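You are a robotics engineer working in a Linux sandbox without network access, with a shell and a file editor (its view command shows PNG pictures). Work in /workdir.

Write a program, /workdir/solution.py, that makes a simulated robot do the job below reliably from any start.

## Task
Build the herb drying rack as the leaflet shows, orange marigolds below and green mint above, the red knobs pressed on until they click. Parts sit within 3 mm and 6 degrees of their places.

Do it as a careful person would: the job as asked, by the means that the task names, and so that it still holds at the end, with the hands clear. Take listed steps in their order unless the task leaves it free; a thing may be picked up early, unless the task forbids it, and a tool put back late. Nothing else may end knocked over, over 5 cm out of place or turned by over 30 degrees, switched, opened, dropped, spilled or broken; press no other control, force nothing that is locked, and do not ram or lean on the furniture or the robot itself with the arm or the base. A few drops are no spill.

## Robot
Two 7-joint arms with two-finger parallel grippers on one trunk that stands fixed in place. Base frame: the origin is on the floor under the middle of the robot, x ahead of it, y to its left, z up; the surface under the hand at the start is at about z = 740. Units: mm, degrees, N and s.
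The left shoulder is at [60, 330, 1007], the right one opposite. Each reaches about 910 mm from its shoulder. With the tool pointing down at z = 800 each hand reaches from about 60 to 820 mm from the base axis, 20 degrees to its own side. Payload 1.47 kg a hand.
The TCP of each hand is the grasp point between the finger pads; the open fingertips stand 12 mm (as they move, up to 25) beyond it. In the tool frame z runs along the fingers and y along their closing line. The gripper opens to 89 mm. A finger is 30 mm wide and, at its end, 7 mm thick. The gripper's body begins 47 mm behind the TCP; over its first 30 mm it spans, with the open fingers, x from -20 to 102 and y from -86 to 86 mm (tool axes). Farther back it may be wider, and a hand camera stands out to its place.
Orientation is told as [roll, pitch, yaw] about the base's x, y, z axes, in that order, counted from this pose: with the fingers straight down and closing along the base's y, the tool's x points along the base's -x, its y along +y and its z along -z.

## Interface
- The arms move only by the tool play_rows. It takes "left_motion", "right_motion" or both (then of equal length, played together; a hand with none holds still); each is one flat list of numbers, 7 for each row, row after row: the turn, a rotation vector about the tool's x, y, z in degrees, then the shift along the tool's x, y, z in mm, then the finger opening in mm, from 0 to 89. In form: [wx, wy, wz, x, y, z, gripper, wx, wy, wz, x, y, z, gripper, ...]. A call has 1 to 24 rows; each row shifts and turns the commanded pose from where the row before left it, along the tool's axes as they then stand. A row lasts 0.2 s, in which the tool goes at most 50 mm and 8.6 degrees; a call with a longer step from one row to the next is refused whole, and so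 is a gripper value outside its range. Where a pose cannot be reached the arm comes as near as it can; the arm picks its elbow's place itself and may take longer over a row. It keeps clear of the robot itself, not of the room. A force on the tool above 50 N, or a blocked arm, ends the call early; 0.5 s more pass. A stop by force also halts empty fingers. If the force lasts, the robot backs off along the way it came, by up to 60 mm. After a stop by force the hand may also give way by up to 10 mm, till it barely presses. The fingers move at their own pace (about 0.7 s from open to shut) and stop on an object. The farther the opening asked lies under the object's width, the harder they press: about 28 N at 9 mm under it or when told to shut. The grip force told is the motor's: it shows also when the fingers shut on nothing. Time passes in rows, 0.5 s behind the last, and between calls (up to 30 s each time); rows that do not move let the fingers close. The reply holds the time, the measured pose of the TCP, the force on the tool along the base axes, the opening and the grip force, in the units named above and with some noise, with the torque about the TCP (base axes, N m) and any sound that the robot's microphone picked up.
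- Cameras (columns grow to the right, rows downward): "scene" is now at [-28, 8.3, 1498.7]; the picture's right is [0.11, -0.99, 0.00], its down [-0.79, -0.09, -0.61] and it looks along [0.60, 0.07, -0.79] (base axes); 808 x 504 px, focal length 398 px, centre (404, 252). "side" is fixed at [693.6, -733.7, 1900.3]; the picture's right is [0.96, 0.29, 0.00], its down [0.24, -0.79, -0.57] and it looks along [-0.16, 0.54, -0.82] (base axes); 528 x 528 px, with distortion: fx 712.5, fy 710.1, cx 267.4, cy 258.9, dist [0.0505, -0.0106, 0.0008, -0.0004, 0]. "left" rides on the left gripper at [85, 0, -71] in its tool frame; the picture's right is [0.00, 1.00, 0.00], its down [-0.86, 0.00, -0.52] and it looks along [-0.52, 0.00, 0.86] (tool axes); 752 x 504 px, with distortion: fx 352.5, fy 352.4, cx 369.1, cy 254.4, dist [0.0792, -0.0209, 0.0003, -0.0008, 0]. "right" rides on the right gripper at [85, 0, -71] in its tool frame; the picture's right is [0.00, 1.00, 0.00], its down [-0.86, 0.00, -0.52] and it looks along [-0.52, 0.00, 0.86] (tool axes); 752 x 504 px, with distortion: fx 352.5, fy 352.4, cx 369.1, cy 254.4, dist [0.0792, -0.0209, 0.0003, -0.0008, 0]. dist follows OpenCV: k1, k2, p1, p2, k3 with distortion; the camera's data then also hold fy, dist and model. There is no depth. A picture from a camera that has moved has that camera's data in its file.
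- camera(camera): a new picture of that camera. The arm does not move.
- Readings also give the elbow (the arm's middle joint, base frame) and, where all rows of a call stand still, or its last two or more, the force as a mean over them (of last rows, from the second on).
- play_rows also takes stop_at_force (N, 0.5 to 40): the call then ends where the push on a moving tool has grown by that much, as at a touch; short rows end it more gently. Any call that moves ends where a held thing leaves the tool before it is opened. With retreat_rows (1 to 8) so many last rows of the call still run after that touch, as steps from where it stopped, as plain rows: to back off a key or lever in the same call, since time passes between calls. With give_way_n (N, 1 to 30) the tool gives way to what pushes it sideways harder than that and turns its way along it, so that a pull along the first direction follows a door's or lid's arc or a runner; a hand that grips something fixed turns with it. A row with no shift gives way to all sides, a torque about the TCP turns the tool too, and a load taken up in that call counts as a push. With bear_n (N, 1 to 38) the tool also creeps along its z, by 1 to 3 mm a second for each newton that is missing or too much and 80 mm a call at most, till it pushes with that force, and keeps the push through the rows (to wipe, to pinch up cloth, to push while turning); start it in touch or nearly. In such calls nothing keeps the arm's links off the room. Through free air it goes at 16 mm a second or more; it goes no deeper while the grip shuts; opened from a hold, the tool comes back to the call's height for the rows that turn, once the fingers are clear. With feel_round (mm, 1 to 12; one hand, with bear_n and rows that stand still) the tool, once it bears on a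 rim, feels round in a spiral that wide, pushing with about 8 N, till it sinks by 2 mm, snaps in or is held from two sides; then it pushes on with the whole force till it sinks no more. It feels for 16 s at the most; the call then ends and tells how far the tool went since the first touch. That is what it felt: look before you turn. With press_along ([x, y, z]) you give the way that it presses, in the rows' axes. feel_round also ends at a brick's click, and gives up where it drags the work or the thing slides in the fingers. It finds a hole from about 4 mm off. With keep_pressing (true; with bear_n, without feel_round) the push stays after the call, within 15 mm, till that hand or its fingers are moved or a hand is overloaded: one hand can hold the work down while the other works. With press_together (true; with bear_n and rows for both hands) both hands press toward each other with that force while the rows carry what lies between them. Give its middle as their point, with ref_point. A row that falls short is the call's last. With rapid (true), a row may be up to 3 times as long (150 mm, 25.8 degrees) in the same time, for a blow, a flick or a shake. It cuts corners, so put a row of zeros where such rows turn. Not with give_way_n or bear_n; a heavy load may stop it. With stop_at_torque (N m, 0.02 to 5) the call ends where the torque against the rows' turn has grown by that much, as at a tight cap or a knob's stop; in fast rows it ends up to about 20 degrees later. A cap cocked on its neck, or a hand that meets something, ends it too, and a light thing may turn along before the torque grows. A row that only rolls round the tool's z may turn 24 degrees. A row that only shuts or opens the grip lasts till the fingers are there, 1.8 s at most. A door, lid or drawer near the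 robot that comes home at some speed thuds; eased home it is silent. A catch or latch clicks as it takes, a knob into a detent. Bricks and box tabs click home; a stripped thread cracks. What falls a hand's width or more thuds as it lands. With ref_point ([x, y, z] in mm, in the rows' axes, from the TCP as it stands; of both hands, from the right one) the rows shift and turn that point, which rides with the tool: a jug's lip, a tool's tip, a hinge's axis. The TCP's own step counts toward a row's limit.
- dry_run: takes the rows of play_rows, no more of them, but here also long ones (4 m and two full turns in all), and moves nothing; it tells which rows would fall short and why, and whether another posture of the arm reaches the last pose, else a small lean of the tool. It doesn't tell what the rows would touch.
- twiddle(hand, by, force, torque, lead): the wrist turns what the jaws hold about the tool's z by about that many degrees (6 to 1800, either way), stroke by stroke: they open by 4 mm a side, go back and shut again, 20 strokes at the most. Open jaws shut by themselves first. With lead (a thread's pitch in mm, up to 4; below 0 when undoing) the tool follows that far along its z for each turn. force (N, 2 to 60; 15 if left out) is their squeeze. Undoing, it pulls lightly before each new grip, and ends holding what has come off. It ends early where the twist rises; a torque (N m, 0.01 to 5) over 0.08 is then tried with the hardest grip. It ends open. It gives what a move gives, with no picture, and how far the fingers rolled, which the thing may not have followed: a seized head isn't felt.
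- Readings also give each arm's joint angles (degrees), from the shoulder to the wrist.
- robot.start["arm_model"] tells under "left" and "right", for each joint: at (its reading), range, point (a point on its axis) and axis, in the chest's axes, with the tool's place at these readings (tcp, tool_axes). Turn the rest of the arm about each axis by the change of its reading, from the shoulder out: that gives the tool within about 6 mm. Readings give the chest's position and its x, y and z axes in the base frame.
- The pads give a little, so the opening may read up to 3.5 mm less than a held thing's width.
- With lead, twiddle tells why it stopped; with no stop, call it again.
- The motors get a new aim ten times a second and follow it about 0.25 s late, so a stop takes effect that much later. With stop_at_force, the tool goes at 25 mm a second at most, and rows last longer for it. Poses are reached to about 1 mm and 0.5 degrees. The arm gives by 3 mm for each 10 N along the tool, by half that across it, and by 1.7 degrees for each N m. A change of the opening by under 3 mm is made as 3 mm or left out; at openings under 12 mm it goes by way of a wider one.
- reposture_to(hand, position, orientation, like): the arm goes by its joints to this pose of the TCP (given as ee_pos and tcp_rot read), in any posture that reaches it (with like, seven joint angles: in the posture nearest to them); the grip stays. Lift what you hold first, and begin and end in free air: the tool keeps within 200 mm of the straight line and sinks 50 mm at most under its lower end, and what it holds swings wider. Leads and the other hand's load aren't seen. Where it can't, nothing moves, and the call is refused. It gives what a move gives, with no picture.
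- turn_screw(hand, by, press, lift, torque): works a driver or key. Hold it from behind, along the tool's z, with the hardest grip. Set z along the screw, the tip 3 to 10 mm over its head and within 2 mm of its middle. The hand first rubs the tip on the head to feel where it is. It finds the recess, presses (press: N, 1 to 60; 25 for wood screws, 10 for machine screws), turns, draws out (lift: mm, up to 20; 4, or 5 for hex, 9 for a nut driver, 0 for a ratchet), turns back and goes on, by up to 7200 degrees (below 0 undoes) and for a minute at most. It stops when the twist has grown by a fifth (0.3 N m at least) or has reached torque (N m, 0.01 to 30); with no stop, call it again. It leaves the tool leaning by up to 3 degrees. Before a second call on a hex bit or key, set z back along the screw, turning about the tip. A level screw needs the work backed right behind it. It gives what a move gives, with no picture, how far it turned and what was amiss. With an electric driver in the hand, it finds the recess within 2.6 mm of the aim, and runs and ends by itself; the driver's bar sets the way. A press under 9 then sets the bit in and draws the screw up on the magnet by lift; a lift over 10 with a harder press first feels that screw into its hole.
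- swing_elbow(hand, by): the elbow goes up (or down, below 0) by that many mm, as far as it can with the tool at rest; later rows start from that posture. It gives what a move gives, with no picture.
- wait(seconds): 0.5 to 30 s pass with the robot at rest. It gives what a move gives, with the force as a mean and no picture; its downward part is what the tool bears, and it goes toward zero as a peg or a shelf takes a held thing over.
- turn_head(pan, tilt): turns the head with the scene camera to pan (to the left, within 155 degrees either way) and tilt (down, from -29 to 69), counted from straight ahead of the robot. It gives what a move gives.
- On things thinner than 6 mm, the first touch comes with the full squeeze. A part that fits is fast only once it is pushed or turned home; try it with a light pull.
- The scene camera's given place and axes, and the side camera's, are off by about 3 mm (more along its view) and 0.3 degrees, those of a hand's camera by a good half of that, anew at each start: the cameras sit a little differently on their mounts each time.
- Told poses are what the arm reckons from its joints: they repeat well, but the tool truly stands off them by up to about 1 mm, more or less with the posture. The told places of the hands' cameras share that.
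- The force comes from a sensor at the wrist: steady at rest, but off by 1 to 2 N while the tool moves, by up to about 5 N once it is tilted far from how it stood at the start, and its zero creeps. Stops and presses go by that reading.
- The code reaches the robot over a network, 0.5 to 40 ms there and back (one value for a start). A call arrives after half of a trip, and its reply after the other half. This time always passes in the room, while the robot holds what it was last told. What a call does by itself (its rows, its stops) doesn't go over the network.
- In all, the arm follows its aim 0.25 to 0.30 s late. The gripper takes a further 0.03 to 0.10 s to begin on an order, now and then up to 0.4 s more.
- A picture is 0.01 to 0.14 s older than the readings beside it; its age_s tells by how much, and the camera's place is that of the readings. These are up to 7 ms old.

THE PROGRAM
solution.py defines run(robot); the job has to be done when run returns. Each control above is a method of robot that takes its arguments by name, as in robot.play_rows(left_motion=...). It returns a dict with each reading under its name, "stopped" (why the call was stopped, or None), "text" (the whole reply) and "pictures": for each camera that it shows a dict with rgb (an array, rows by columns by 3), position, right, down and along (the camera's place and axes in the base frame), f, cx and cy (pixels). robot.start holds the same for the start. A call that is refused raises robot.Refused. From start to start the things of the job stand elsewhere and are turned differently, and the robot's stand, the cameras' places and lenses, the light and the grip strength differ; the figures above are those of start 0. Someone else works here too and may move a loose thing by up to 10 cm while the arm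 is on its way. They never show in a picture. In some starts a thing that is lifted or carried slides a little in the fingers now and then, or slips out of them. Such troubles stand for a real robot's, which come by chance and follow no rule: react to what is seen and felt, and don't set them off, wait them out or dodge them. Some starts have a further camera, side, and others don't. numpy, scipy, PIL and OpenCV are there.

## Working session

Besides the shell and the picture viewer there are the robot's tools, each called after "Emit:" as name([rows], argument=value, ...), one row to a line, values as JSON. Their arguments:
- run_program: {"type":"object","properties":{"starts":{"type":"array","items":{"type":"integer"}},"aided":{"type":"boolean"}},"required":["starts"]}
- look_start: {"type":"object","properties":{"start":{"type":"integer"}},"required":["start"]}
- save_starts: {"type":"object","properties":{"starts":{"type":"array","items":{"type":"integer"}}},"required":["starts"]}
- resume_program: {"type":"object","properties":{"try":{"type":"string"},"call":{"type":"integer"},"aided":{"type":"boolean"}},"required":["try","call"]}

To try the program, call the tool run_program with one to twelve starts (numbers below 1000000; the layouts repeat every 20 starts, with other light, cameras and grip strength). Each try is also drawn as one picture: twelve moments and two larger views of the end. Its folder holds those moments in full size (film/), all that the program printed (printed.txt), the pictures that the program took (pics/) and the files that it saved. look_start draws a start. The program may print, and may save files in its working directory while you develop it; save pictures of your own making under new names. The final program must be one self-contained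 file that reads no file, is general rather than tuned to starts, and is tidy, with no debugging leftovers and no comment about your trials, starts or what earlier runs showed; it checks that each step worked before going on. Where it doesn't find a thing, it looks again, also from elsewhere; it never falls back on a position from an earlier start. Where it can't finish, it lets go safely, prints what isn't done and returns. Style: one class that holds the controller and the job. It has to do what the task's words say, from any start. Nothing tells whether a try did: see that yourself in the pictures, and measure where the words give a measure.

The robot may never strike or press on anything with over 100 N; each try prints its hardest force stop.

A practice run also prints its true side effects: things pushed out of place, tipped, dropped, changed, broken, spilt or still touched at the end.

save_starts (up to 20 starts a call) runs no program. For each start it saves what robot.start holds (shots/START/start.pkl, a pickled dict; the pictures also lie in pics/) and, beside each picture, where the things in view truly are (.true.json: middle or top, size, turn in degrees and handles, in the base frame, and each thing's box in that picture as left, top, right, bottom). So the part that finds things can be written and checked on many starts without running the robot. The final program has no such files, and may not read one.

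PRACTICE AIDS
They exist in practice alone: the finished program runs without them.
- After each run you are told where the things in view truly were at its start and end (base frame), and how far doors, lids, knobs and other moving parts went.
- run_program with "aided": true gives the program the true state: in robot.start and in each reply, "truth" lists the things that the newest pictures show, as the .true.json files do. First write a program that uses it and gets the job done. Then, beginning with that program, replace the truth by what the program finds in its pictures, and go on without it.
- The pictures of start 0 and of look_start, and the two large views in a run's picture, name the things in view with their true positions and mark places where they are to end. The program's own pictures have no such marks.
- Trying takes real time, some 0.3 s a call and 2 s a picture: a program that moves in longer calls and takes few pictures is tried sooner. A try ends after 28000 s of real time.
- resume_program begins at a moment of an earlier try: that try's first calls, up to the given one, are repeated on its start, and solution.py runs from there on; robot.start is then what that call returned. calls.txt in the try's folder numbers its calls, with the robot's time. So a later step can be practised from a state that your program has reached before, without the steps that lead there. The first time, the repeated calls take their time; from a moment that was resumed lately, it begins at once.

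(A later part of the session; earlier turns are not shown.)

Emit:
run_program(starts=[1,2,3,6,10,12], aided=true)

```text
start 1: the program ran to its end; ended at 638 s after 357 calls; force stops 0; side effects: none; picture: runs/010_start1/film.png
truly, at the start (base frame, mm): drying rack base middle [553.0, 117.0, 758.0], turned 16.0 degrees; marigold screen middle [637.0, 385.0, 753.0], turned -95.0 degrees; mint screen middle [585.0, -214.0, 753.0], turned -71.0 degrees; short post middle [423.0, 536.0, 780.0], turned 35.0 degrees; long post middle [440.0, 391.0, 789.0], turned -85.0 degrees; short post middle [337.0, 68.0, 780.0], turned -49.0 degrees; long post middle [403.0, -89.0, 789.0], turned -65.0 degrees; short post middle [399.0, 77.0, 780.0], turned 175.0 degrees; long post middle [483.0, 464.0, 789.0], turned -124.0 degrees; short post middle [650.0, -16.0, 780.0], turned -140.0 degrees; long post middle [367.0, -255.0, 789.0], turned -87.0 degrees; post knob middle [363.0, 425.0, 754.0], turned 11.0 degrees; post knob middle [494.0, 329.0, 754.0], turned 152.0 degrees; post knob middle [399.0, 199.0, 754.0], turned 99.0 degrees; post knob middle [286.0, 65.0, 754.0], turned 140.0 degrees; leaflet middle [820.0, 48.0, 873.0], turned -91.0 degrees
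truly, at the end (base frame, mm): drying rack base middle [552.0, 117.0, 758.0], turned 16.0 degrees; marigold screen middle [553.0, 118.0, 825.0], turned -164.0 degrees; mint screen middle [552.0, 117.0, 911.0], turned 16.0 degrees; short post middle [621.0, 197.0, 802.0], turned -9.0 degrees; long post middle [452.0, 149.0, 877.0], turned -116.0 degrees; short post middle [452.0, 149.0, 803.0], turned -48.0 degrees; long post middle [484.0, 38.0, 877.0], turned -49.0 degrees; short post middle [653.0, 86.0, 802.0], turned -169.0 degrees; long post middle [621.0, 198.0, 877.0], turned -153.0 degrees; short post middle [484.0, 37.0, 803.0], turned -124.0 degrees; long post middle [654.0, 86.0, 877.0], turned -42.0 degrees; post knob middle [363.0, 425.0, 754.0], turned 11.0 degrees; post knob middle [494.0, 329.0, 754.0], turned 152.0 degrees; post knob middle [399.0, 199.0, 754.0], turned 99.0 degrees; post knob middle [286.0, 65.0, 754.0], turned 140.0 degrees; lavender basket middle [424.0, -725.0, 763.0], turned -90.0 degrees
0.7 -0.4  0. ] tt0
[442s r949 p86] missing ['mint'] [0.78]
[458s r965 p87] look_at (600, 430) left [ 579.7  395.9 1060.1]
[458s r974 p87] missing ['mint'] []
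[474s r987 p88] look_at (600, -280) right [ 580.  -245.7 1060.1]
[474s r995 p88] missing ['mint'] []
[489s r1011 p89] look_at (560, 80) left [ 680.2  288.  1000. ]
[489s r1021 p89] missing ['mint'] []
[502s r1031 p90] look_at (420, 600) left [ 413.2  639.4 1059.8]
[502s r1043 p90] missing ['mint'] []
[521s r1060 p91] look_at (420, -480) right [ 412.8 -440.8 1059.8]
[521s r1069 p91] missing ['mint'] []
[538s r1085 p92] look_at (330, 420) left [ 310.1  454.6 1059.8]
[538s r1096 p92] missing ['mint'] []
[556s r1113 p92] dry right hand would fall short: row 6, 7, 8 (row 6: the arm would meet the robot's body; short by 25.0 mm and 7.0 degrees; no clear posture reaches the last pose from here; it does with the tool turned by [-30.0, 0.0, 0.0] degrees about the base axes)
[557s r1117 p92] dry left hand would fall short: row 7, 8 (row 7: the arm would meet the other arm; short by 53.0 mm and 8.0 degrees; no clear posture reaches the last pose from here)
[557s r1119 p92] dry left hand would fall short: row 7, 8 (row 7: the arm would meet the other arm; short by 135.0 mm and 16.0 degrees; no clear posture reaches the last pose from here)
[561s r1125 p93] look_at (330, -270) right [ 104.5 -187.9 1060. ]
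[561s r1134 p93] missing ['mint'] []
[573s r1145 p94] look_at (330, 80) right [ 146.2  234.3 1060.2]
[573s r1155 p94] missing ['mint'] []
[592s r1174 p95] look_at (600, 430) left [ 607.1  469.5 1059.9]
[592s r1180 p95] missing ['mint'] []
[607s r1194 p96]   measure knob False [0.69] [360.3 426.6 740. ] sl0.0 yaw0.0 ERR[-2.7  1.6  0. ] tt0
[607s r1194 p96] LOSE knob [360.3 426.6 740. ] sl0.0 yaw0.0
[607s r1194 p96] look_at (600, -280) right [ 637.4 -294.  1060.4]
[607s r1194 p96] missing ['mint', 'knob'] []
[615s r1202 p97] look_at (560, 80) left [ 529.7   54.5 1060.2]
[615s r1205 p97] found knob [365.  422.7 740. ] sl0.0 yaw0.0 ERR[ 2.  -2.3  0. ] tt0
[615s r1205 p97] missing ['mint'] [0.45, 0.52, 0.51, 0.41, 0.96]
[622s r1212 p98] look_at (420, 600) left [ 427.   560.7 1060.2]
[622s r1216 p98] missing ['mint'] [0.45, 0.52, 0.51, 0.41]
[628s r1223 p99] look_at (420, -480) right [ 413.2 -440.3 1059.8]
[628s r1230 p99] missing ['mint'] [0.45, 0.52, 0.51, 0.15]
Giving up: the mint screen is nowhere to be seen.
Not done: a mint screen is not on; a knob is not on; a knob is not on; a knob is not on; a knob is not on.

start 2: the program ran to its end; ended at 521 s after 349 calls; force stops 0; side effects: none; picture: runs/010_start2/film.png
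truly, at the start (base frame, mm): drying rack base middle [488.0, 72.0, 758.0], turned 176.0 degrees; marigold screen middle [616.0, 492.0, 753.0], turned 11.0 degrees; mint screen middle [582.0, -279.0, 753.0], turned 27.0 degrees; short post middle [581.0, 234.0, 780.0], turned -56.0 degrees; long post middle [427.0, 471.0, 789.0], turned -78.0 degrees; short post middle [273.0, 52.0, 780.0], turned -95.0 degrees; long post middle [529.0, -67.0, 789.0], turned -77.0 degrees; short post middle [341.0, 293.0, 780.0], turned -15.0 degrees; long post middle [404.0, 394.0, 789.0], turned -63.0 degrees; short post middle [514.0, 235.0, 780.0], turned -79.0 degrees; long post middle [417.0, -125.0, 789.0], turned -104.0 degrees; post knob middle [413.0, 202.0, 754.0], turned -12.0 degrees; post knob middle [631.0, 220.0, 754.0], turned -81.0 degrees; post knob middle [360.0, -50.0, 754.0], turned -86.0 degrees; post knob middle [618.0, -43.0, 754.0], turned 41.0 degrees; leaflet middle [776.0, 148.0, 873.0], turned -86.0 degrees
truly, at the end (base frame, mm): drying rack base middle [488.0, 72.0, 758.0], turned 176.0 degrees; marigold screen middle [489.0, 72.0, 825.0], turned -4.0 degrees; mint screen middle [489.0, 72.0, 911.0], turned -4.0 degrees; short post middle [580.0, 124.0, 802.0], turned -76.0 degrees; long post middle [580.0, 124.0, 877.0], turned -126.0 degrees; short post middle [397.0, 19.0, 802.0], turned -81.0 degrees; long post middle [573.0, 8.0, 877.0], turned -67.0 degrees; short post middle [404.0, 135.0, 802.0], turned -32.0 degrees; long post middle [405.0, 135.0, 877.0], turned -97.0 degrees; short post middle [573.0, 8.0, 802.0], turned -99.0 degrees; long post middle [397.0, 19.0, 877.0], turned -94.0 degrees; post knob middle [405.0, 135.0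, 928.0], turned -62.0 degrees; post knob middle [580.0, 124.0, 928.0], turned -70.0 degrees; post knob middle [397.0, 19.0, 928.0], turned -78.0 degrees; post knob middle [623.0, -37.0, 754.0], turned 47.0 degrees; lavender basket middle [425.0, -675.0, 763.0], turned -90.0 degrees
 {'bear_n': 22, 'keep_pressing': True} [400.9, 24.8, 965.9] F [-3.2, -2.9, 22.0] w 0.0 None snap
[451s r960 p83] SEATED knob [0.75, 0.83, 0.95, 0.94] True ERR[ 2.9  2.5 -2. ] tt0
[451s r967 p83] PLAN knob [623.6 -41.3 746.8] seat right cost 1.9 to [575.5   9.5 914. ] twist 71>74 lean 13>15 w24
[458s r971 p84]   measure knob True [0.63] [623.5 -40.8 746.8] sl3.0 yaw92.8 ERR[ 3.9 -1.2  6.7] tt0
[464s r978 p85]   measure knob True [0.82] [622.7 -38.2 746.8] sl3.0 yaw92.8 ERR[3.1 1.4 6.7] tt0
[466s r981 p86]   measure knob True [0.83] [622.6 -37.2 746.8] sl3.0 yaw92.8 ERR[3.1 2.4 6.7] tt0
[468s r983 p86] LOSE knob [622.6 -37.2 746.8] sl3.0 yaw92.8
Trying again: the fingers missed a knob.
[472s r988 p86] missing ['knob'] []
[473s r991 p87] look_at [622.6 -37.2] right [ 615.8  -76.5 1000.3]
[473s r992 p87] missing ['knob'] [0.53, 0.53]
[482s r1000 p88] look_at [622.6 -37.2] right [ 491.1   10.7 1060. ]
[482s r1001 p88] found knob [624.5 -41.  770.4] sl162.7 yaw-1.5 ERR[ 3.3 -0.3  3. ] tt0
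[482s r1001 p88] PLAN knob [624.5 -41.  770.4] seat None
[488s r1010 p88] PLAN knob [631.9 221.8 740. ] seat left cost 0.9 to [583.5 125.2 914. ] twist 41>62 lean 0>0 w24
[491s r1014 p89]   measure knob True [0.88] [633.6 218.7 740. ] sl0.0 yaw30.0 ERR[ 2.6 -1.3  0. ] tt0
[494s r1019 p90]   measure knob True [0.89] [634.  219.9 740. ] sl0.0 yaw30.0 ERR[ 3.  -0.1  0. ] tt0
[496s r1022 p91]   measure knob True [0.88] [633.6 220.  740. ] sl0.0 yaw30.0 ERR[2.6 0.  0. ] tt0
[501s r1031 p92]   load True [0.88, 0.86] grip [-0.3 -1.  45.3] axis[0.8 0. ] ERR[ 2.3 -0.1 -0.9] tt1
[501s r1031 p92]   rack [0.65, 0.89] [582.  122.5 912.6] sl0.1 yaw176.4 ERR[ 1.2 -1.8 -1.2] tt0 dyaw0.4
[502s r1042 p92]   play left {'bear_n': 7} [582.1, 123.3, 959.4] F [-0.7, 1.0, 6.4] w 23.7 None None
[505s r1044 p93]   load True [0.9, 0.89] grip [-1.  -1.  46.3] axis[ 0.9 -0.1] ERR[ 3.1 -0.1 -1.9] tt0
[505s r1044 p93]   push_on True left 1.5 xy [ 0.4 -0.1]
[508s r1050 p94]   rack [0.92, 0.89] [580.9 121.6 915.3] sl0.3 yaw176.3 ERR[ 1.3 -3.4  1.7] tt0 dyaw0.3
[511s r1062 p94]   play left {'bear_n': 22, 'keep_pressing': True} [584.1, 120.8, 967.9] F [-2.2, 0.8, 22.5] w 0.0 None snap
[516s r1066 p94] SEATED knob [0.92, 0.89, 0.93, 0.52] True ERR[ 0.9 -1.5 -2. ] tt0
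[516s r1066 p94] PLAN knob [624.5 -41.  770.4] seat None
[516s r1067 p94] PLAN knob [624.5 -41.  770.4] relay None
[516s r1067 p94] PLAN knob [624.5 -41.  770.4] relay None
Giving up: no arm can bring a knob to its place.
Not done: a knob is not on.

start 3: the program ran to its end; ended at 260 s after 177 calls; force stops 0; side effects: none; picture: runs/010_start3/film.png
truly, at the start (base frame, mm): drying rack base middle [520.0, 112.0, 758.0], turned -95.0 degrees; marigold screen middle [551.0, 470.0, 753.0], turned 79.0 degrees; mint screen middle [545.0, -269.0, 753.0], turned 180.0 degrees; short post middle [277.0, 406.0, 780.0], turned -6.0 degrees; long post middle [413.0, 436.0, 789.0], turned -96.0 degrees; short post middle [318.0, -101.0, 780.0], turned -148.0 degrees; long post middle [446.0, -28.0, 789.0], turned -71.0 degrees; short post middle [641.0, 230.0, 780.0], turned -36.0 degrees; long post middle [358.0, 493.0, 789.0], turned -60.0 degrees; short post middle [344.0, 218.0, 780.0], turned -119.0 degrees; long post middle [298.0, -169.0, 789.0], turned -97.0 degrees; post knob middle [395.0, -35.0, 754.0], turned -150.0 degrees; post knob middle [409.0, 267.0, 754.0], turned 155.0 degrees; post knob middle [340.0, 7.0, 754.0], turned -115.0 degrees; post knob middle [278.0, 204.0, 754.0], turned -180.0 degrees; leaflet middle [796.0, 26.0, 873.0], turned -88.0 degrees
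truly, at the end (base frame, mm): drying rack base middle [520.0, 112.0, 758.0], turned -94.0 degrees; marigold screen middle [551.0, 470.0, 753.0], turned 79.0 degrees; mint screen middle [545.0, -269.0, 753.0], turned 180.0 degrees; short post middle [469.0, 204.0, 802.0], turned -45.0 degrees; long post middle [413.0, 436.0, 789.0], turned -96.0 degrees; short post middle [455.0, 29.0, 802.0], turned -122.0 degrees; long post middle [446.0, -28.0, 789.0], turned -71.0 degrees; short post middle [584.0, 195.0, 802.0], turned -40.0 degrees; long post middle [358.0, 493.0, 789.0], turned -60.0 degrees; short post middle [589.0, -194.0, 750.0], turned -80.0 degrees; long post middle [298.0, -169.0, 789.0], turned -97.0 degrees; post knob middle [395.0, -35.0, 754.0], turned -150.0 degrees; post knob middle [409.0, 267.0, 754.0], turned 155.0 degrees; post knob middle [340.0, 7.0, 754.0], turned -115.0 degrees; post knob middle [278.0, 204.0, 754.0], turned -180.0 degrees; lavender basket middle [425.0, -675.0, 763.0], turned -90.0 degrees
5] [467.9 205.2 755.1] sl0.2 yaw85.5 ERR[-1.1  0.9 -6.1] tt0 dyaw0.5
[214s r418 p35]   play left {'bear_n': 12, 'keep_pressing': True} [475.4, 198.7, 866.7] F [-0.6, -0.4, 12.3] w 0.0 None None
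[219s r425 p36]   rack [0.54, 0.73] [468.1 205.1 755.2] sl0.2 yaw85.5 ERR[-1.1  0.7 -6. ] tt0 dyaw0.5
[221s r433 p36]   play left {'bear_n': 12, 'keep_pressing': True} [475.5, 198.6, 866.9] F [-1.3, 0.0, 12.4] w 0.0 None None
[227s r439 p37]   rack [0.54, 0.71] [468.6 204.7 756. ] sl0.2 yaw85.5 ERR[-0.5  0.4 -5.2] tt0 dyaw0.5
[230s r448 p37]   play left {'bear_n': 12, 'keep_pressing': True} [475.9, 198.0, 866.5] F [-0.9, 0.2, 12.5] w 0.0 None None
[235s r452 p37] LOSE short [469.5 203.9 760.6] sl0.2 yaw130.5
Trying again: a short post is not on its seat.
[236s r453 p37] missing ['short'] []
[237s r457 p38] look_at [469.5 203.9] left [ 500.2  178.2 1059.9]
[237s r457 p38] found short [470.5 203.1 762. ] sl0.0 yaw0.0 ERR[ 1.5 -1.9  0.5] tt0
[237s r459 p38] PLAN short [470.5 203.1 762. ] seat left cost 0.0 to [468.6 204.7 762. ] twist 152>148 lean 0>0 w21
[240s r465 p39]   measure short True [0.93] [469.6 203.4 762. ] sl0.0 yaw135.0 ERR[ 0.6 -1.6  0.5] tt0
[244s r470 p40]   measure short True [0.92] [470.  202.8 762. ] sl0.0 yaw135.0 ERR[ 1.  -2.2  0.5] tt0
[244s r470 p40]   measure knob False [0.0] [408.1 267.4 740. ] sl0.0 yaw-0.0 ERR[-0.9  0.4  0. ] tt0
[248s r479 p41]   load True [0.84, 0.8] grip [-0.8  0.1 51.6] axis[1.7 0.1] ERR[ 1.  -2.1  0.5] tt0
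[248s r479 p41]   rack [0.61, 0.84] [468.8 203.6 759.7] sl0.1 yaw85.7 ERR[ 0.1 -0.5 -1.6] tt0 dyaw-0.3
[250s r490 p41]   play left {'bear_n': 7} [469.1, 203.7, 813.6] F [-3.1, 0.7, 8.2] w 20.9 None None
[253s r492 p42]   load True [0.73, 0.73] grip [-0.8  0.3 50.4] axis[2.2 0. ] ERR[ 0.5 -1.3  0.7] tt0
[253s r492 p42]   push_on True left 2.3 xy [ 0.7 -0.7]
[256s r498 p43]   rack [0.83, 0.95] [470.9 201.4 764.2] sl0.2 yaw85.7 ERR[ 2.1 -2.7  3. ] tt0 dyaw-0.3
[256s r498 p43] SEATED short [0.83, 0.95, 0.93, 0.89] True ERR[ 1.9 -2.7  0.5] tt0
[256s r498 p43] PLAN short [ 626.4 -186.8  751. ] seat None
[256s r499 p43] PLAN short [ 626.4 -186.8  751. ] relay None
[256s r499 p43] PLAN short [ 626.4 -186.8  751. ] relay None
Giving up: no arm can bring a short post to its place.
Not done: a short post is not on; a marigold screen is not on; a long post is not on; a long post is not on; a long post is not on; a long post is not on; a mint screen is not on; a knob is not on; a knob is not on; a knob is not on; a knob is not on.

start 6: the program ran to its end; ended at 1303 s after 825 calls; force stops 0; side effects: none; picture: runs/010_start6/film.png
truly, at the start (base frame, mm): drying rack base middle [620.0, 140.0, 758.0], turned -90.0 degrees; marigold screen middle [826.0, 460.0, 753.0], turned -174.0 degrees; mint screen middle [699.0, -167.0, 753.0], turned 92.0 degrees; short post middle [453.0, 310.0, 780.0], turned 139.0 degrees; long post middle [628.0, 405.0, 789.0], turned -62.0 degrees; short post middle [429.0, -56.0, 780.0], turned -97.0 degrees; long post middle [391.0, -102.0, 789.0], turned -58.0 degrees; short post middle [497.0, 139.0, 780.0], turned 134.0 degrees; long post middle [504.0, 465.0, 789.0], turned -106.0 degrees; short post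 middle [560.0, -67.0, 780.0], turned -3.0 degrees; long post middle [530.0, -208.0, 789.0], turned -86.0 degrees; post knob middle [466.0, 76.0, 754.0], turned 76.0 degrees; post knob middle [681.0, -17.0, 754.0], turned 175.0 degrees; post knob middle [622.0, 328.0, 754.0], turned -15.0 degrees; post knob middle [420.0, -155.0, 754.0], turned 54.0 degrees
truly, at the end (base frame, mm): drying rack base middle [619.0, 140.0, 758.0], turned -90.0 degrees; marigold screen middle [619.0, 140.0, 825.0], turned -90.0 degrees; mint screen middle [706.0, -151.0, 753.0], turned 91.0 degrees; short post middle [562.0, 228.0, 802.0], turned 125.0 degrees; long post middle [677.0, 228.0, 877.0], turned -78.0 degrees; short post middle [561.0, 52.0, 802.0], turned -81.0 degrees; long post middle [678.0, 51.0, 877.0], turned -29.0 degrees; short post middle [677.0, 227.0, 802.0], turned 149.0 degrees; long post middle [562.0, 228.0, 877.0], turned -137.0 degrees; short post middle [677.0, 52.0, 802.0], turned 12.0 degrees; long post middle [562.0, 52.0, 877.0], turned -72.0 degrees; post knob middle [466.0, 76.0, 754.0], turned 76.0 degrees; post knob middle [681.0, -17.0, 754.0], turned 175.0 degrees; post knob middle [622.0, 328.0, 754.0], turned -15.0 degrees; post knob middle [420.0, -155.0, 754.0], turned 54.0 degrees; lavender basket middle [524.0, -675.0, 763.0], turned -90.0 degrees
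27 p232] PLAN mint [ 703.5 -153.6  740.2] seat right cost 3.6 to [619.8 138.6 898. ] twist 162>132 lean 30>30 w14
[1234s r2229 p233]   measure mint True [0.97] [ 704.5 -153.6  740.2] sl0.1 yaw90.9 ERR[ 0.4 -0.7  0.2] tt0 dyaw-0.1
[1238s r2235 p234]   measure mint True [0.85] [ 704.2 -153.3  740.2] sl0.1 yaw91.0 ERR[ 0.2 -0.3  0.2] tt0 dyaw-0.0
[1240s r2239 p235]   measure mint True [0.82] [ 704.2 -153.6  740.2] sl0.1 yaw91.0 ERR[ 0.1 -0.6  0.2] tt0 dyaw-0.0
[1247s r2251 p236]   load True [0.86, 0.85] grip [-12.8   0.4  35.5] axis[28.8 -0.1] ERR[ 0.9 -1.2 -1. ] tt0 dyaw-0.1
[1247s r2251 p236]   rack [0.0, 0.0] None 
Trying again: the mint screen and its place are not both in sight.
[1251s r2259 p237]   load True [0.86, 0.86] grip [-13.    0.4  35.2] axis[28.7 -0.1] ERR[ 0.4 -1.2 -0.9] tt0 dyaw0.0
[1259s r2274 p237]   play right {'stop_at_force': 4} [698.7, -153.3, 776.2] F [1.2, 1.1, -0.6] w 14.0 stopped in row 12 (right hand): the force on the tool changed by as much as was asked; the commanded pose now lies on the row's line, as far along as the tool got None
[1264s r2278 p238]   measure mint True [0.87] [ 705.4 -153.4  740.2] sl0.1 yaw91.0 ERR[ 0.4 -1.4  0.2] tt0 dyaw0.0
[1266s r2281 p238] PLAN mint [ 705.4 -153.4  740.2] seat right cost 3.6 to [619.8 138.6 898. ] twist 162>132 lean 30>30 w14
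[1268s r2284 p239]   measure mint True [0.97] [ 705.3 -153.4  740.2] sl0.1 yaw91.1 ERR[ 0.3 -1.4  0.2] tt0 dyaw0.1
[1272s r2289 p240]   measure mint True [0.87] [ 705.  -153.4  740.2] sl0.1 yaw91.0 ERR[ 0.  -1.5  0.2] tt0 dyaw0.0
[1274s r2293 p241]   measure mint True [0.81] [ 705.3 -153.5  740.2] sl0.1 yaw91.0 ERR[ 0.3 -1.5  0.2] tt0 dyaw0.0
[1280s r2306 p242]   load True [0.85, 0.86] grip [-12.2   0.1  35. ] axis[28.5  0. ] ERR[ 0.2 -1.1 -1.1] tt0 dyaw-0.0
[1280s r2306 p242]   rack [0.0, 0.0] None 
Trying again: the mint screen and its place are not both in sight.
[1284s r2313 p243]   load True [0.85, 0.84] grip [-11.9   0.8  35. ] axis[28.5  0. ] ERR[-0.3 -1.1 -0.7] tt0 dyaw-0.1
[1292s r2331 p243]   play right {'stop_at_force': 4} [698.9, -152.6, 775.6] F [1.2, 0.5, -0.6] w 14.0 stopped in row 13 (right hand): the force on the tool changed by as much as was asked; the commanded pose now lies on the row's line, as far along as the tool got None
[1297s r2335 p244]   measure mint True [0.88] [ 706.3 -152.5  740.2] sl0.1 yaw90.9 ERR[ 0.2 -1.5  0.2] tt0 dyaw-0.1
Not done: a mint screen is not on; a knob is not on; a knob is not on; a knob is not on; a knob is not on.

start 10: the program ran to its end; ended at 1488 s after 869 calls; force stops 0; side effects: none; picture: runs/010_start10/film.png
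truly, at the start (base frame, mm): drying rack base middle [545.0, 155.0, 758.0], turned -84.0 degrees; marigold screen middle [625.0, 520.0, 753.0], turned 49.0 degrees; mint screen middle [605.0, -75.0, 753.0], turned 89.0 degrees; short post middle [363.0, 193.0, 780.0], turned 11.0 degrees; long post middle [510.0, 347.0, 789.0], turned -57.0 degrees; short post middle [394.0, 8.0, 780.0], turned -170.0 degrees; long post middle [437.0, -31.0, 789.0], turned -108.0 degrees; short post middle [297.0, 431.0, 780.0], turned -159.0 degrees; long post middle [294.0, 474.0, 789.0], turned -70.0 degrees; short post middle [361.0, -234.0, 780.0], turned -17.0 degrees; long post middle [404.0, -219.0, 789.0], turned -106.0 degrees; post knob middle [323.0, 197.0, 754.0], turned 94.0 degrees; post knob middle [480.0, 14.0, 754.0], turned 175.0 degrees; post knob middle [285.0, 129.0, 754.0], turned 83.0 degrees; post knob middle [377.0, 250.0, 754.0], turned 146.0 degrees; leaflet middle [802.0, 154.0, 873.0], turned -88.0 degrees
truly, at the end (base frame, mm): drying rack base middle [545.0, 155.0, 758.0], turned -84.0 degrees; marigold screen middle [545.0, 155.0, 825.0], turned 96.0 degrees; mint screen middle [543.0, 157.0, 919.0], turned 96.0 degrees; short post middle [478.0, 237.0, 803.0], turned 17.0 degrees; long post middle [592.0, 249.0, 877.0], turned -66.0 degrees; short post middle [495.0, 61.0, 802.0], turned 179.0 degrees; long post middle [495.0, 62.0, 877.0], turned -95.0 degrees; short post middle [594.0, 248.0, 802.0], turned 176.0 degrees; long post middle [477.0, 237.0, 877.0], turned -108.0 degrees; short post middle [611.0, 73.0, 802.0], turned 20.0 degrees; long post middle [613.0, 76.0, 892.0], turned -70.0 degrees; post knob middle [323.0, 197.0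, 754.0], turned 94.0 degrees; post knob middle [610.0, 78.0, 948.0], turned 135.0 degrees; post knob middle [285.0, 129.0, 754.0], turned 83.0 degrees; post knob middle [373.0, 239.0, 754.0], turned 147.0 degrees; lavender basket middle [425.0, -675.0, 763.0], turned -90.0 degrees
he tool changed by as much as was asked; the commanded pose now lies on the row's line, as far along as the tool got None
[1411s r2564 p245]   measure knob True [0.99] [375.9 242.8 740. ] sl0.1 yaw45.0 ERR[2.9 3.8 0. ] tt0
[1413s r2575 p245] PLAN knob [375.9 242.8 740. ] seat left cost 0.8 to [593.1 248.3 914. ] twist 60>59 lean 0>0 w24
[1419s r2577 p246]   measure knob True [0.86] [375.6 242.  740. ] sl0.1 yaw45.0 ERR[2.6 3.  0. ] tt0
[1423s r2582 p247]   measure knob True [0.99] [376.1 242.5 740. ] sl0.1 yaw45.0 ERR[3.1 3.5 0. ] tt0
[1425s r2586 p248]   measure knob True [0.83] [376.  242.3 740. ] sl0.1 yaw45.0 ERR[3.  3.3 0. ] tt0
[1432s r2596 p249]   load True [0.87, 0.84] grip [ 0.3  1.1 32. ] axis[1.  0.1] ERR[2.4 3.8 0.3] tt0
[1432s r2597 p249]   rack [0.39, 0.39] None 
Trying again: the knob and its place are not both in sight.
[1435s r2602 p250]   load True [0.89, 0.88] grip [ 0.5  0.8 32. ] axis[0.7 0.3] ERR[2.7 4.1 0.5] tt1
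[1443s r2619 p250]   play left {'stop_at_force': 4} [377.4, 242.7, 772.5] F [-1.3, 0.7, -0.7] w 23.7 stopped in row 10 (left hand): the force on the tool changed by as much as was asked; the commanded pose now lies on the row's line, as far along as the tool got None
[1447s r2623 p251]   measure knob True [0.96] [376.1 243.1 740. ] sl0.1 yaw45.0 ERR[3.1 4.1 0. ] tt0
[1449s r2634 p251] PLAN knob [376.1 243.1 740. ] seat left cost 0.8 to [593.1 248.3 914. ] twist 60>59 lean 0>0 w24
[1454s r2637 p252]   measure knob True [0.88] [375.9 242.7 740. ] sl0.1 yaw45.0 ERR[2.9 3.7 0. ] tt0
[1458s r2642 p253]   measure knob True [0.98] [376.5 243.3 740. ] sl0.1 yaw45.0 ERR[3.5 4.3 0. ] tt0
[1460s r2646 p254]   measure knob True [0.84] [375.9 242.6 740. ] sl0.1 yaw45.0 ERR[2.9 3.6 0. ] tt0
[1467s r2656 p255]   load True [0.79, 0.8] grip [ 1.1  1.  32.4] axis[0.8 0.4] ERR[2.1 3.3 0.3] tt0
[1467s r2656 p255]   rack [0.33, 0.36] None 
Trying again: the knob and its place are not both in sight.
[1470s r2662 p256]   load True [0.82, 0.82] grip [ 1.   1.2 32.2] axis[0.8 0.5] ERR[2.3 3.7 0.8] tt1
[1478s r2678 p256]   play left {'stop_at_force': 4} [377.9, 242.7, 772.9] F [-1.0, 0.8, -0.3] w 23.7 stopped in row 10 (left hand): the force on the tool changed by as much as was asked; the commanded pose now lies on the row's line, as far along as the tool got None
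[1483s r2682 p257]   measure knob True [0.98] [375.9 242.6 740. ] sl0.1 yaw45.0 ERR[2.9 3.6 0. ] tt0
Not done: a knob is not on; a knob is not on; a knob is not on; a knob has not clicked.

start 12: the program ran to its end; ended at 442 s after 297 calls; force stops 0; side effects: none; picture: runs/010_start12/film.png
truly, at the start (base frame, mm): drying rack base middle [532.0, 23.0, 758.0], turned 89.0 degrees; marigold screen middle [645.0, 375.0, 753.0], turned 79.0 degrees; mint screen middle [590.0, -273.0, 753.0], turned -93.0 degrees; short post middle [289.0, 177.0, 780.0], turned 48.0 degrees; long post middle [417.0, 285.0, 789.0], turned -69.0 degrees; short post middle [403.0, -67.0, 780.0], turned -101.0 degrees; long post middle [416.0, -280.0, 789.0], turned -81.0 degrees; short post middle [315.0, 308.0, 780.0], turned -166.0 degrees; long post middle [478.0, 401.0, 789.0], turned -83.0 degrees; short post middle [358.0, 90.0, 780.0], turned -11.0 degrees; long post middle [461.0, -306.0, 789.0], turned -108.0 degrees; post knob middle [298.0, 114.0, 754.0], turned -178.0 degrees; post knob middle [358.0, -105.0, 754.0], turned -57.0 degrees; post knob middle [367.0, 251.0, 754.0], turned -89.0 degrees; post knob middle [389.0, 25.0, 754.0], turned -98.0 degrees
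truly, at the end (base frame, mm): drying rack base middle [531.0, 23.0, 758.0], turned 89.0 degrees; marigold screen middle [531.0, 23.0, 825.0], turned 89.0 degrees; mint screen middle [532.0, 23.0, 911.0], turned -91.0 degrees; short post middle [589.0, -66.0, 802.0], turned 2.0 degrees; long post middle [475.0, 112.0, 877.0], turned -84.0 degrees; short post middle [473.0, -65.0, 802.0], turned -101.0 degrees; long post middle [473.0, -65.0, 877.0], turned -51.0 degrees; short post middle [474.0, 112.0, 802.0], turned 178.0 degrees; long post middle [591.0, 110.0, 877.0], turned -113.0 degrees; short post middle [590.0, 110.0, 802.0], turned 5.0 degrees; long post middle [589.0, -65.0, 877.0], turned -77.0 degrees; post knob middle [589.0, -65.0, 928.0], turned 138.0 degrees; post knob middle [473.0, -65.0, 928.0], turned -39.0 degrees; post knob middle [475.0, 112.0, 928.0], turned -105.0 degrees; post knob middle [591.0, 110.0, 928.0], turned -67.0 degrees; lavender basket middle [425.0, -775.0, 763.0], turned -90.0 degrees
AN knob [365.4 248.9 740. ] seat right cost 0.6 to [472.3 110.5 914. ] twist 298>298 lean 0>0 w24
[372s r789 p69]   measure knob True [0.87] [370.5 250.9 740. ] sl0.0 yaw-0.0 ERR[ 3.5 -0.1  0. ] tt0
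[376s r796 p70]   measure knob True [0.88] [371.9 250.6 740. ] sl0.0 yaw-0.0 ERR[ 4.9 -0.4  0. ] tt0
[378s r799 p71]   measure knob True [0.92] [372.  250.6 740. ] sl0.0 yaw-0.0 ERR[ 5.  -0.4  0. ] tt0
[383s r806 p72]   load True [0.51, 0.41] grip [ 2.4  0.3 31.7] axis[-3.6 -0.1] ERR[ 4.9 -1.1  1.1] tt0
[383s r806 p72]   rack [0.82, 0.84] [476.6 110.5 911.3] sl0.2 yaw89.7 ERR[ 2.4  0.7 -2.9] tt0 dyaw0.7
[385s r820 p72]   play right {'bear_n': 7} [478.0, 110.4, 948.4] F [1.0, -0.2, 6.8] w 23.6 None None
[388s r832 p72]   play right {'bear_n': 10, 'give_way_n': 2} [478.4, 110.3, 948.3] F [1.0, 0.5, 9.4] w 23.6 None None
[391s r834 p73]   load True [0.48, 0.59] grip [ 2.7  0.9 36.1] axis[-0.3 -0.2] ERR[ 3.6 -0.5 -2.9] tt4
[391s r834 p73]   push_on True left 5.2 xy [1.5 0.3]
[394s r842 p74]   rack [0.81, 0.85] [477.1 110.6 911.2] sl0.2 yaw89.6 ERR[ 2.5 -0.4 -3.1] tt0 dyaw0.6
[397s r855 p74]   play right {'bear_n': 22, 'keep_pressing': True} [477.4, 112.8, 967.1] F [-1.6, -0.9, 22.2] w 0.0 None snap
[402s r860 p74] SEATED knob [0.81, 0.85, 0.89, 0.47] True ERR[ 3.1 -1.4 -2. ] tt0
[402s r868 p74] PLAN knob [295.7 116.6 740. ] seat right cost 0.7 to [591.7 -66.2 914. ] twist 298>288 lean 0>0 w24
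[407s r871 p75]   measure knob True [0.79] [301.  113.8 740. ] sl0.0 yaw0.0 ERR[ 3.  -0.2  0. ] tt0
[413s r880 p76]   measure knob True [0.92] [303.2 113.8 740. ] sl0.0 yaw0.0 ERR[ 5.2 -0.2  0. ] tt0
[415s r883 p77]   measure knob True [0.9] [302.7 113.8 740. ] sl0.0 yaw0.0 ERR[ 4.7 -0.2  0. ] tt0
[422s r895 p78]   load True [0.41, 0.84] grip [ 0.4 -0.1 37.2] axis[ 2.1 -0.1] ERR[ 3.  -2.4 -4.3] tt0
[422s r895 p78]   rack [0.83, 0.92] [590.5 -67.3 910.9] sl0.2 yaw89.6 ERR[ 1.5 -2.1 -3.4] tt0 dyaw0.6
[424s r905 p78]   play right {'bear_n': 7} [593.3, -68.7, 948.0] F [0.9, -0.8, 6.7] w 23.6 None None
[427s r906 p79]   load True [0.78, 0.78] grip [ 0.8  0.2 37.5] axis[ 1.8 -0.2] ERR[ 2.9 -2.1 -4.5] tt2
[427s r906 p79]   push_on True left -0.1 xy [ 1.6 -0.3]
[430s r914 p80]   rack [0.83, 0.89] [590.2 -67.  910.6] sl0.1 yaw89.6 ERR[ 0.6 -1.5 -3.3] tt0 dyaw0.6
[432s r923 p80]   play right {'bear_n': 22, 'keep_pressing': True} [593.5, -67.6, 966.2] F [-0.4, -0.9, 22.2] w 0.0 None snap
[438s r927 p80] SEATED knob [0.83, 0.89, 0.92, 0.92] True ERR[ 1.2 -2.  -2. ] tt0
The rack is built.
```

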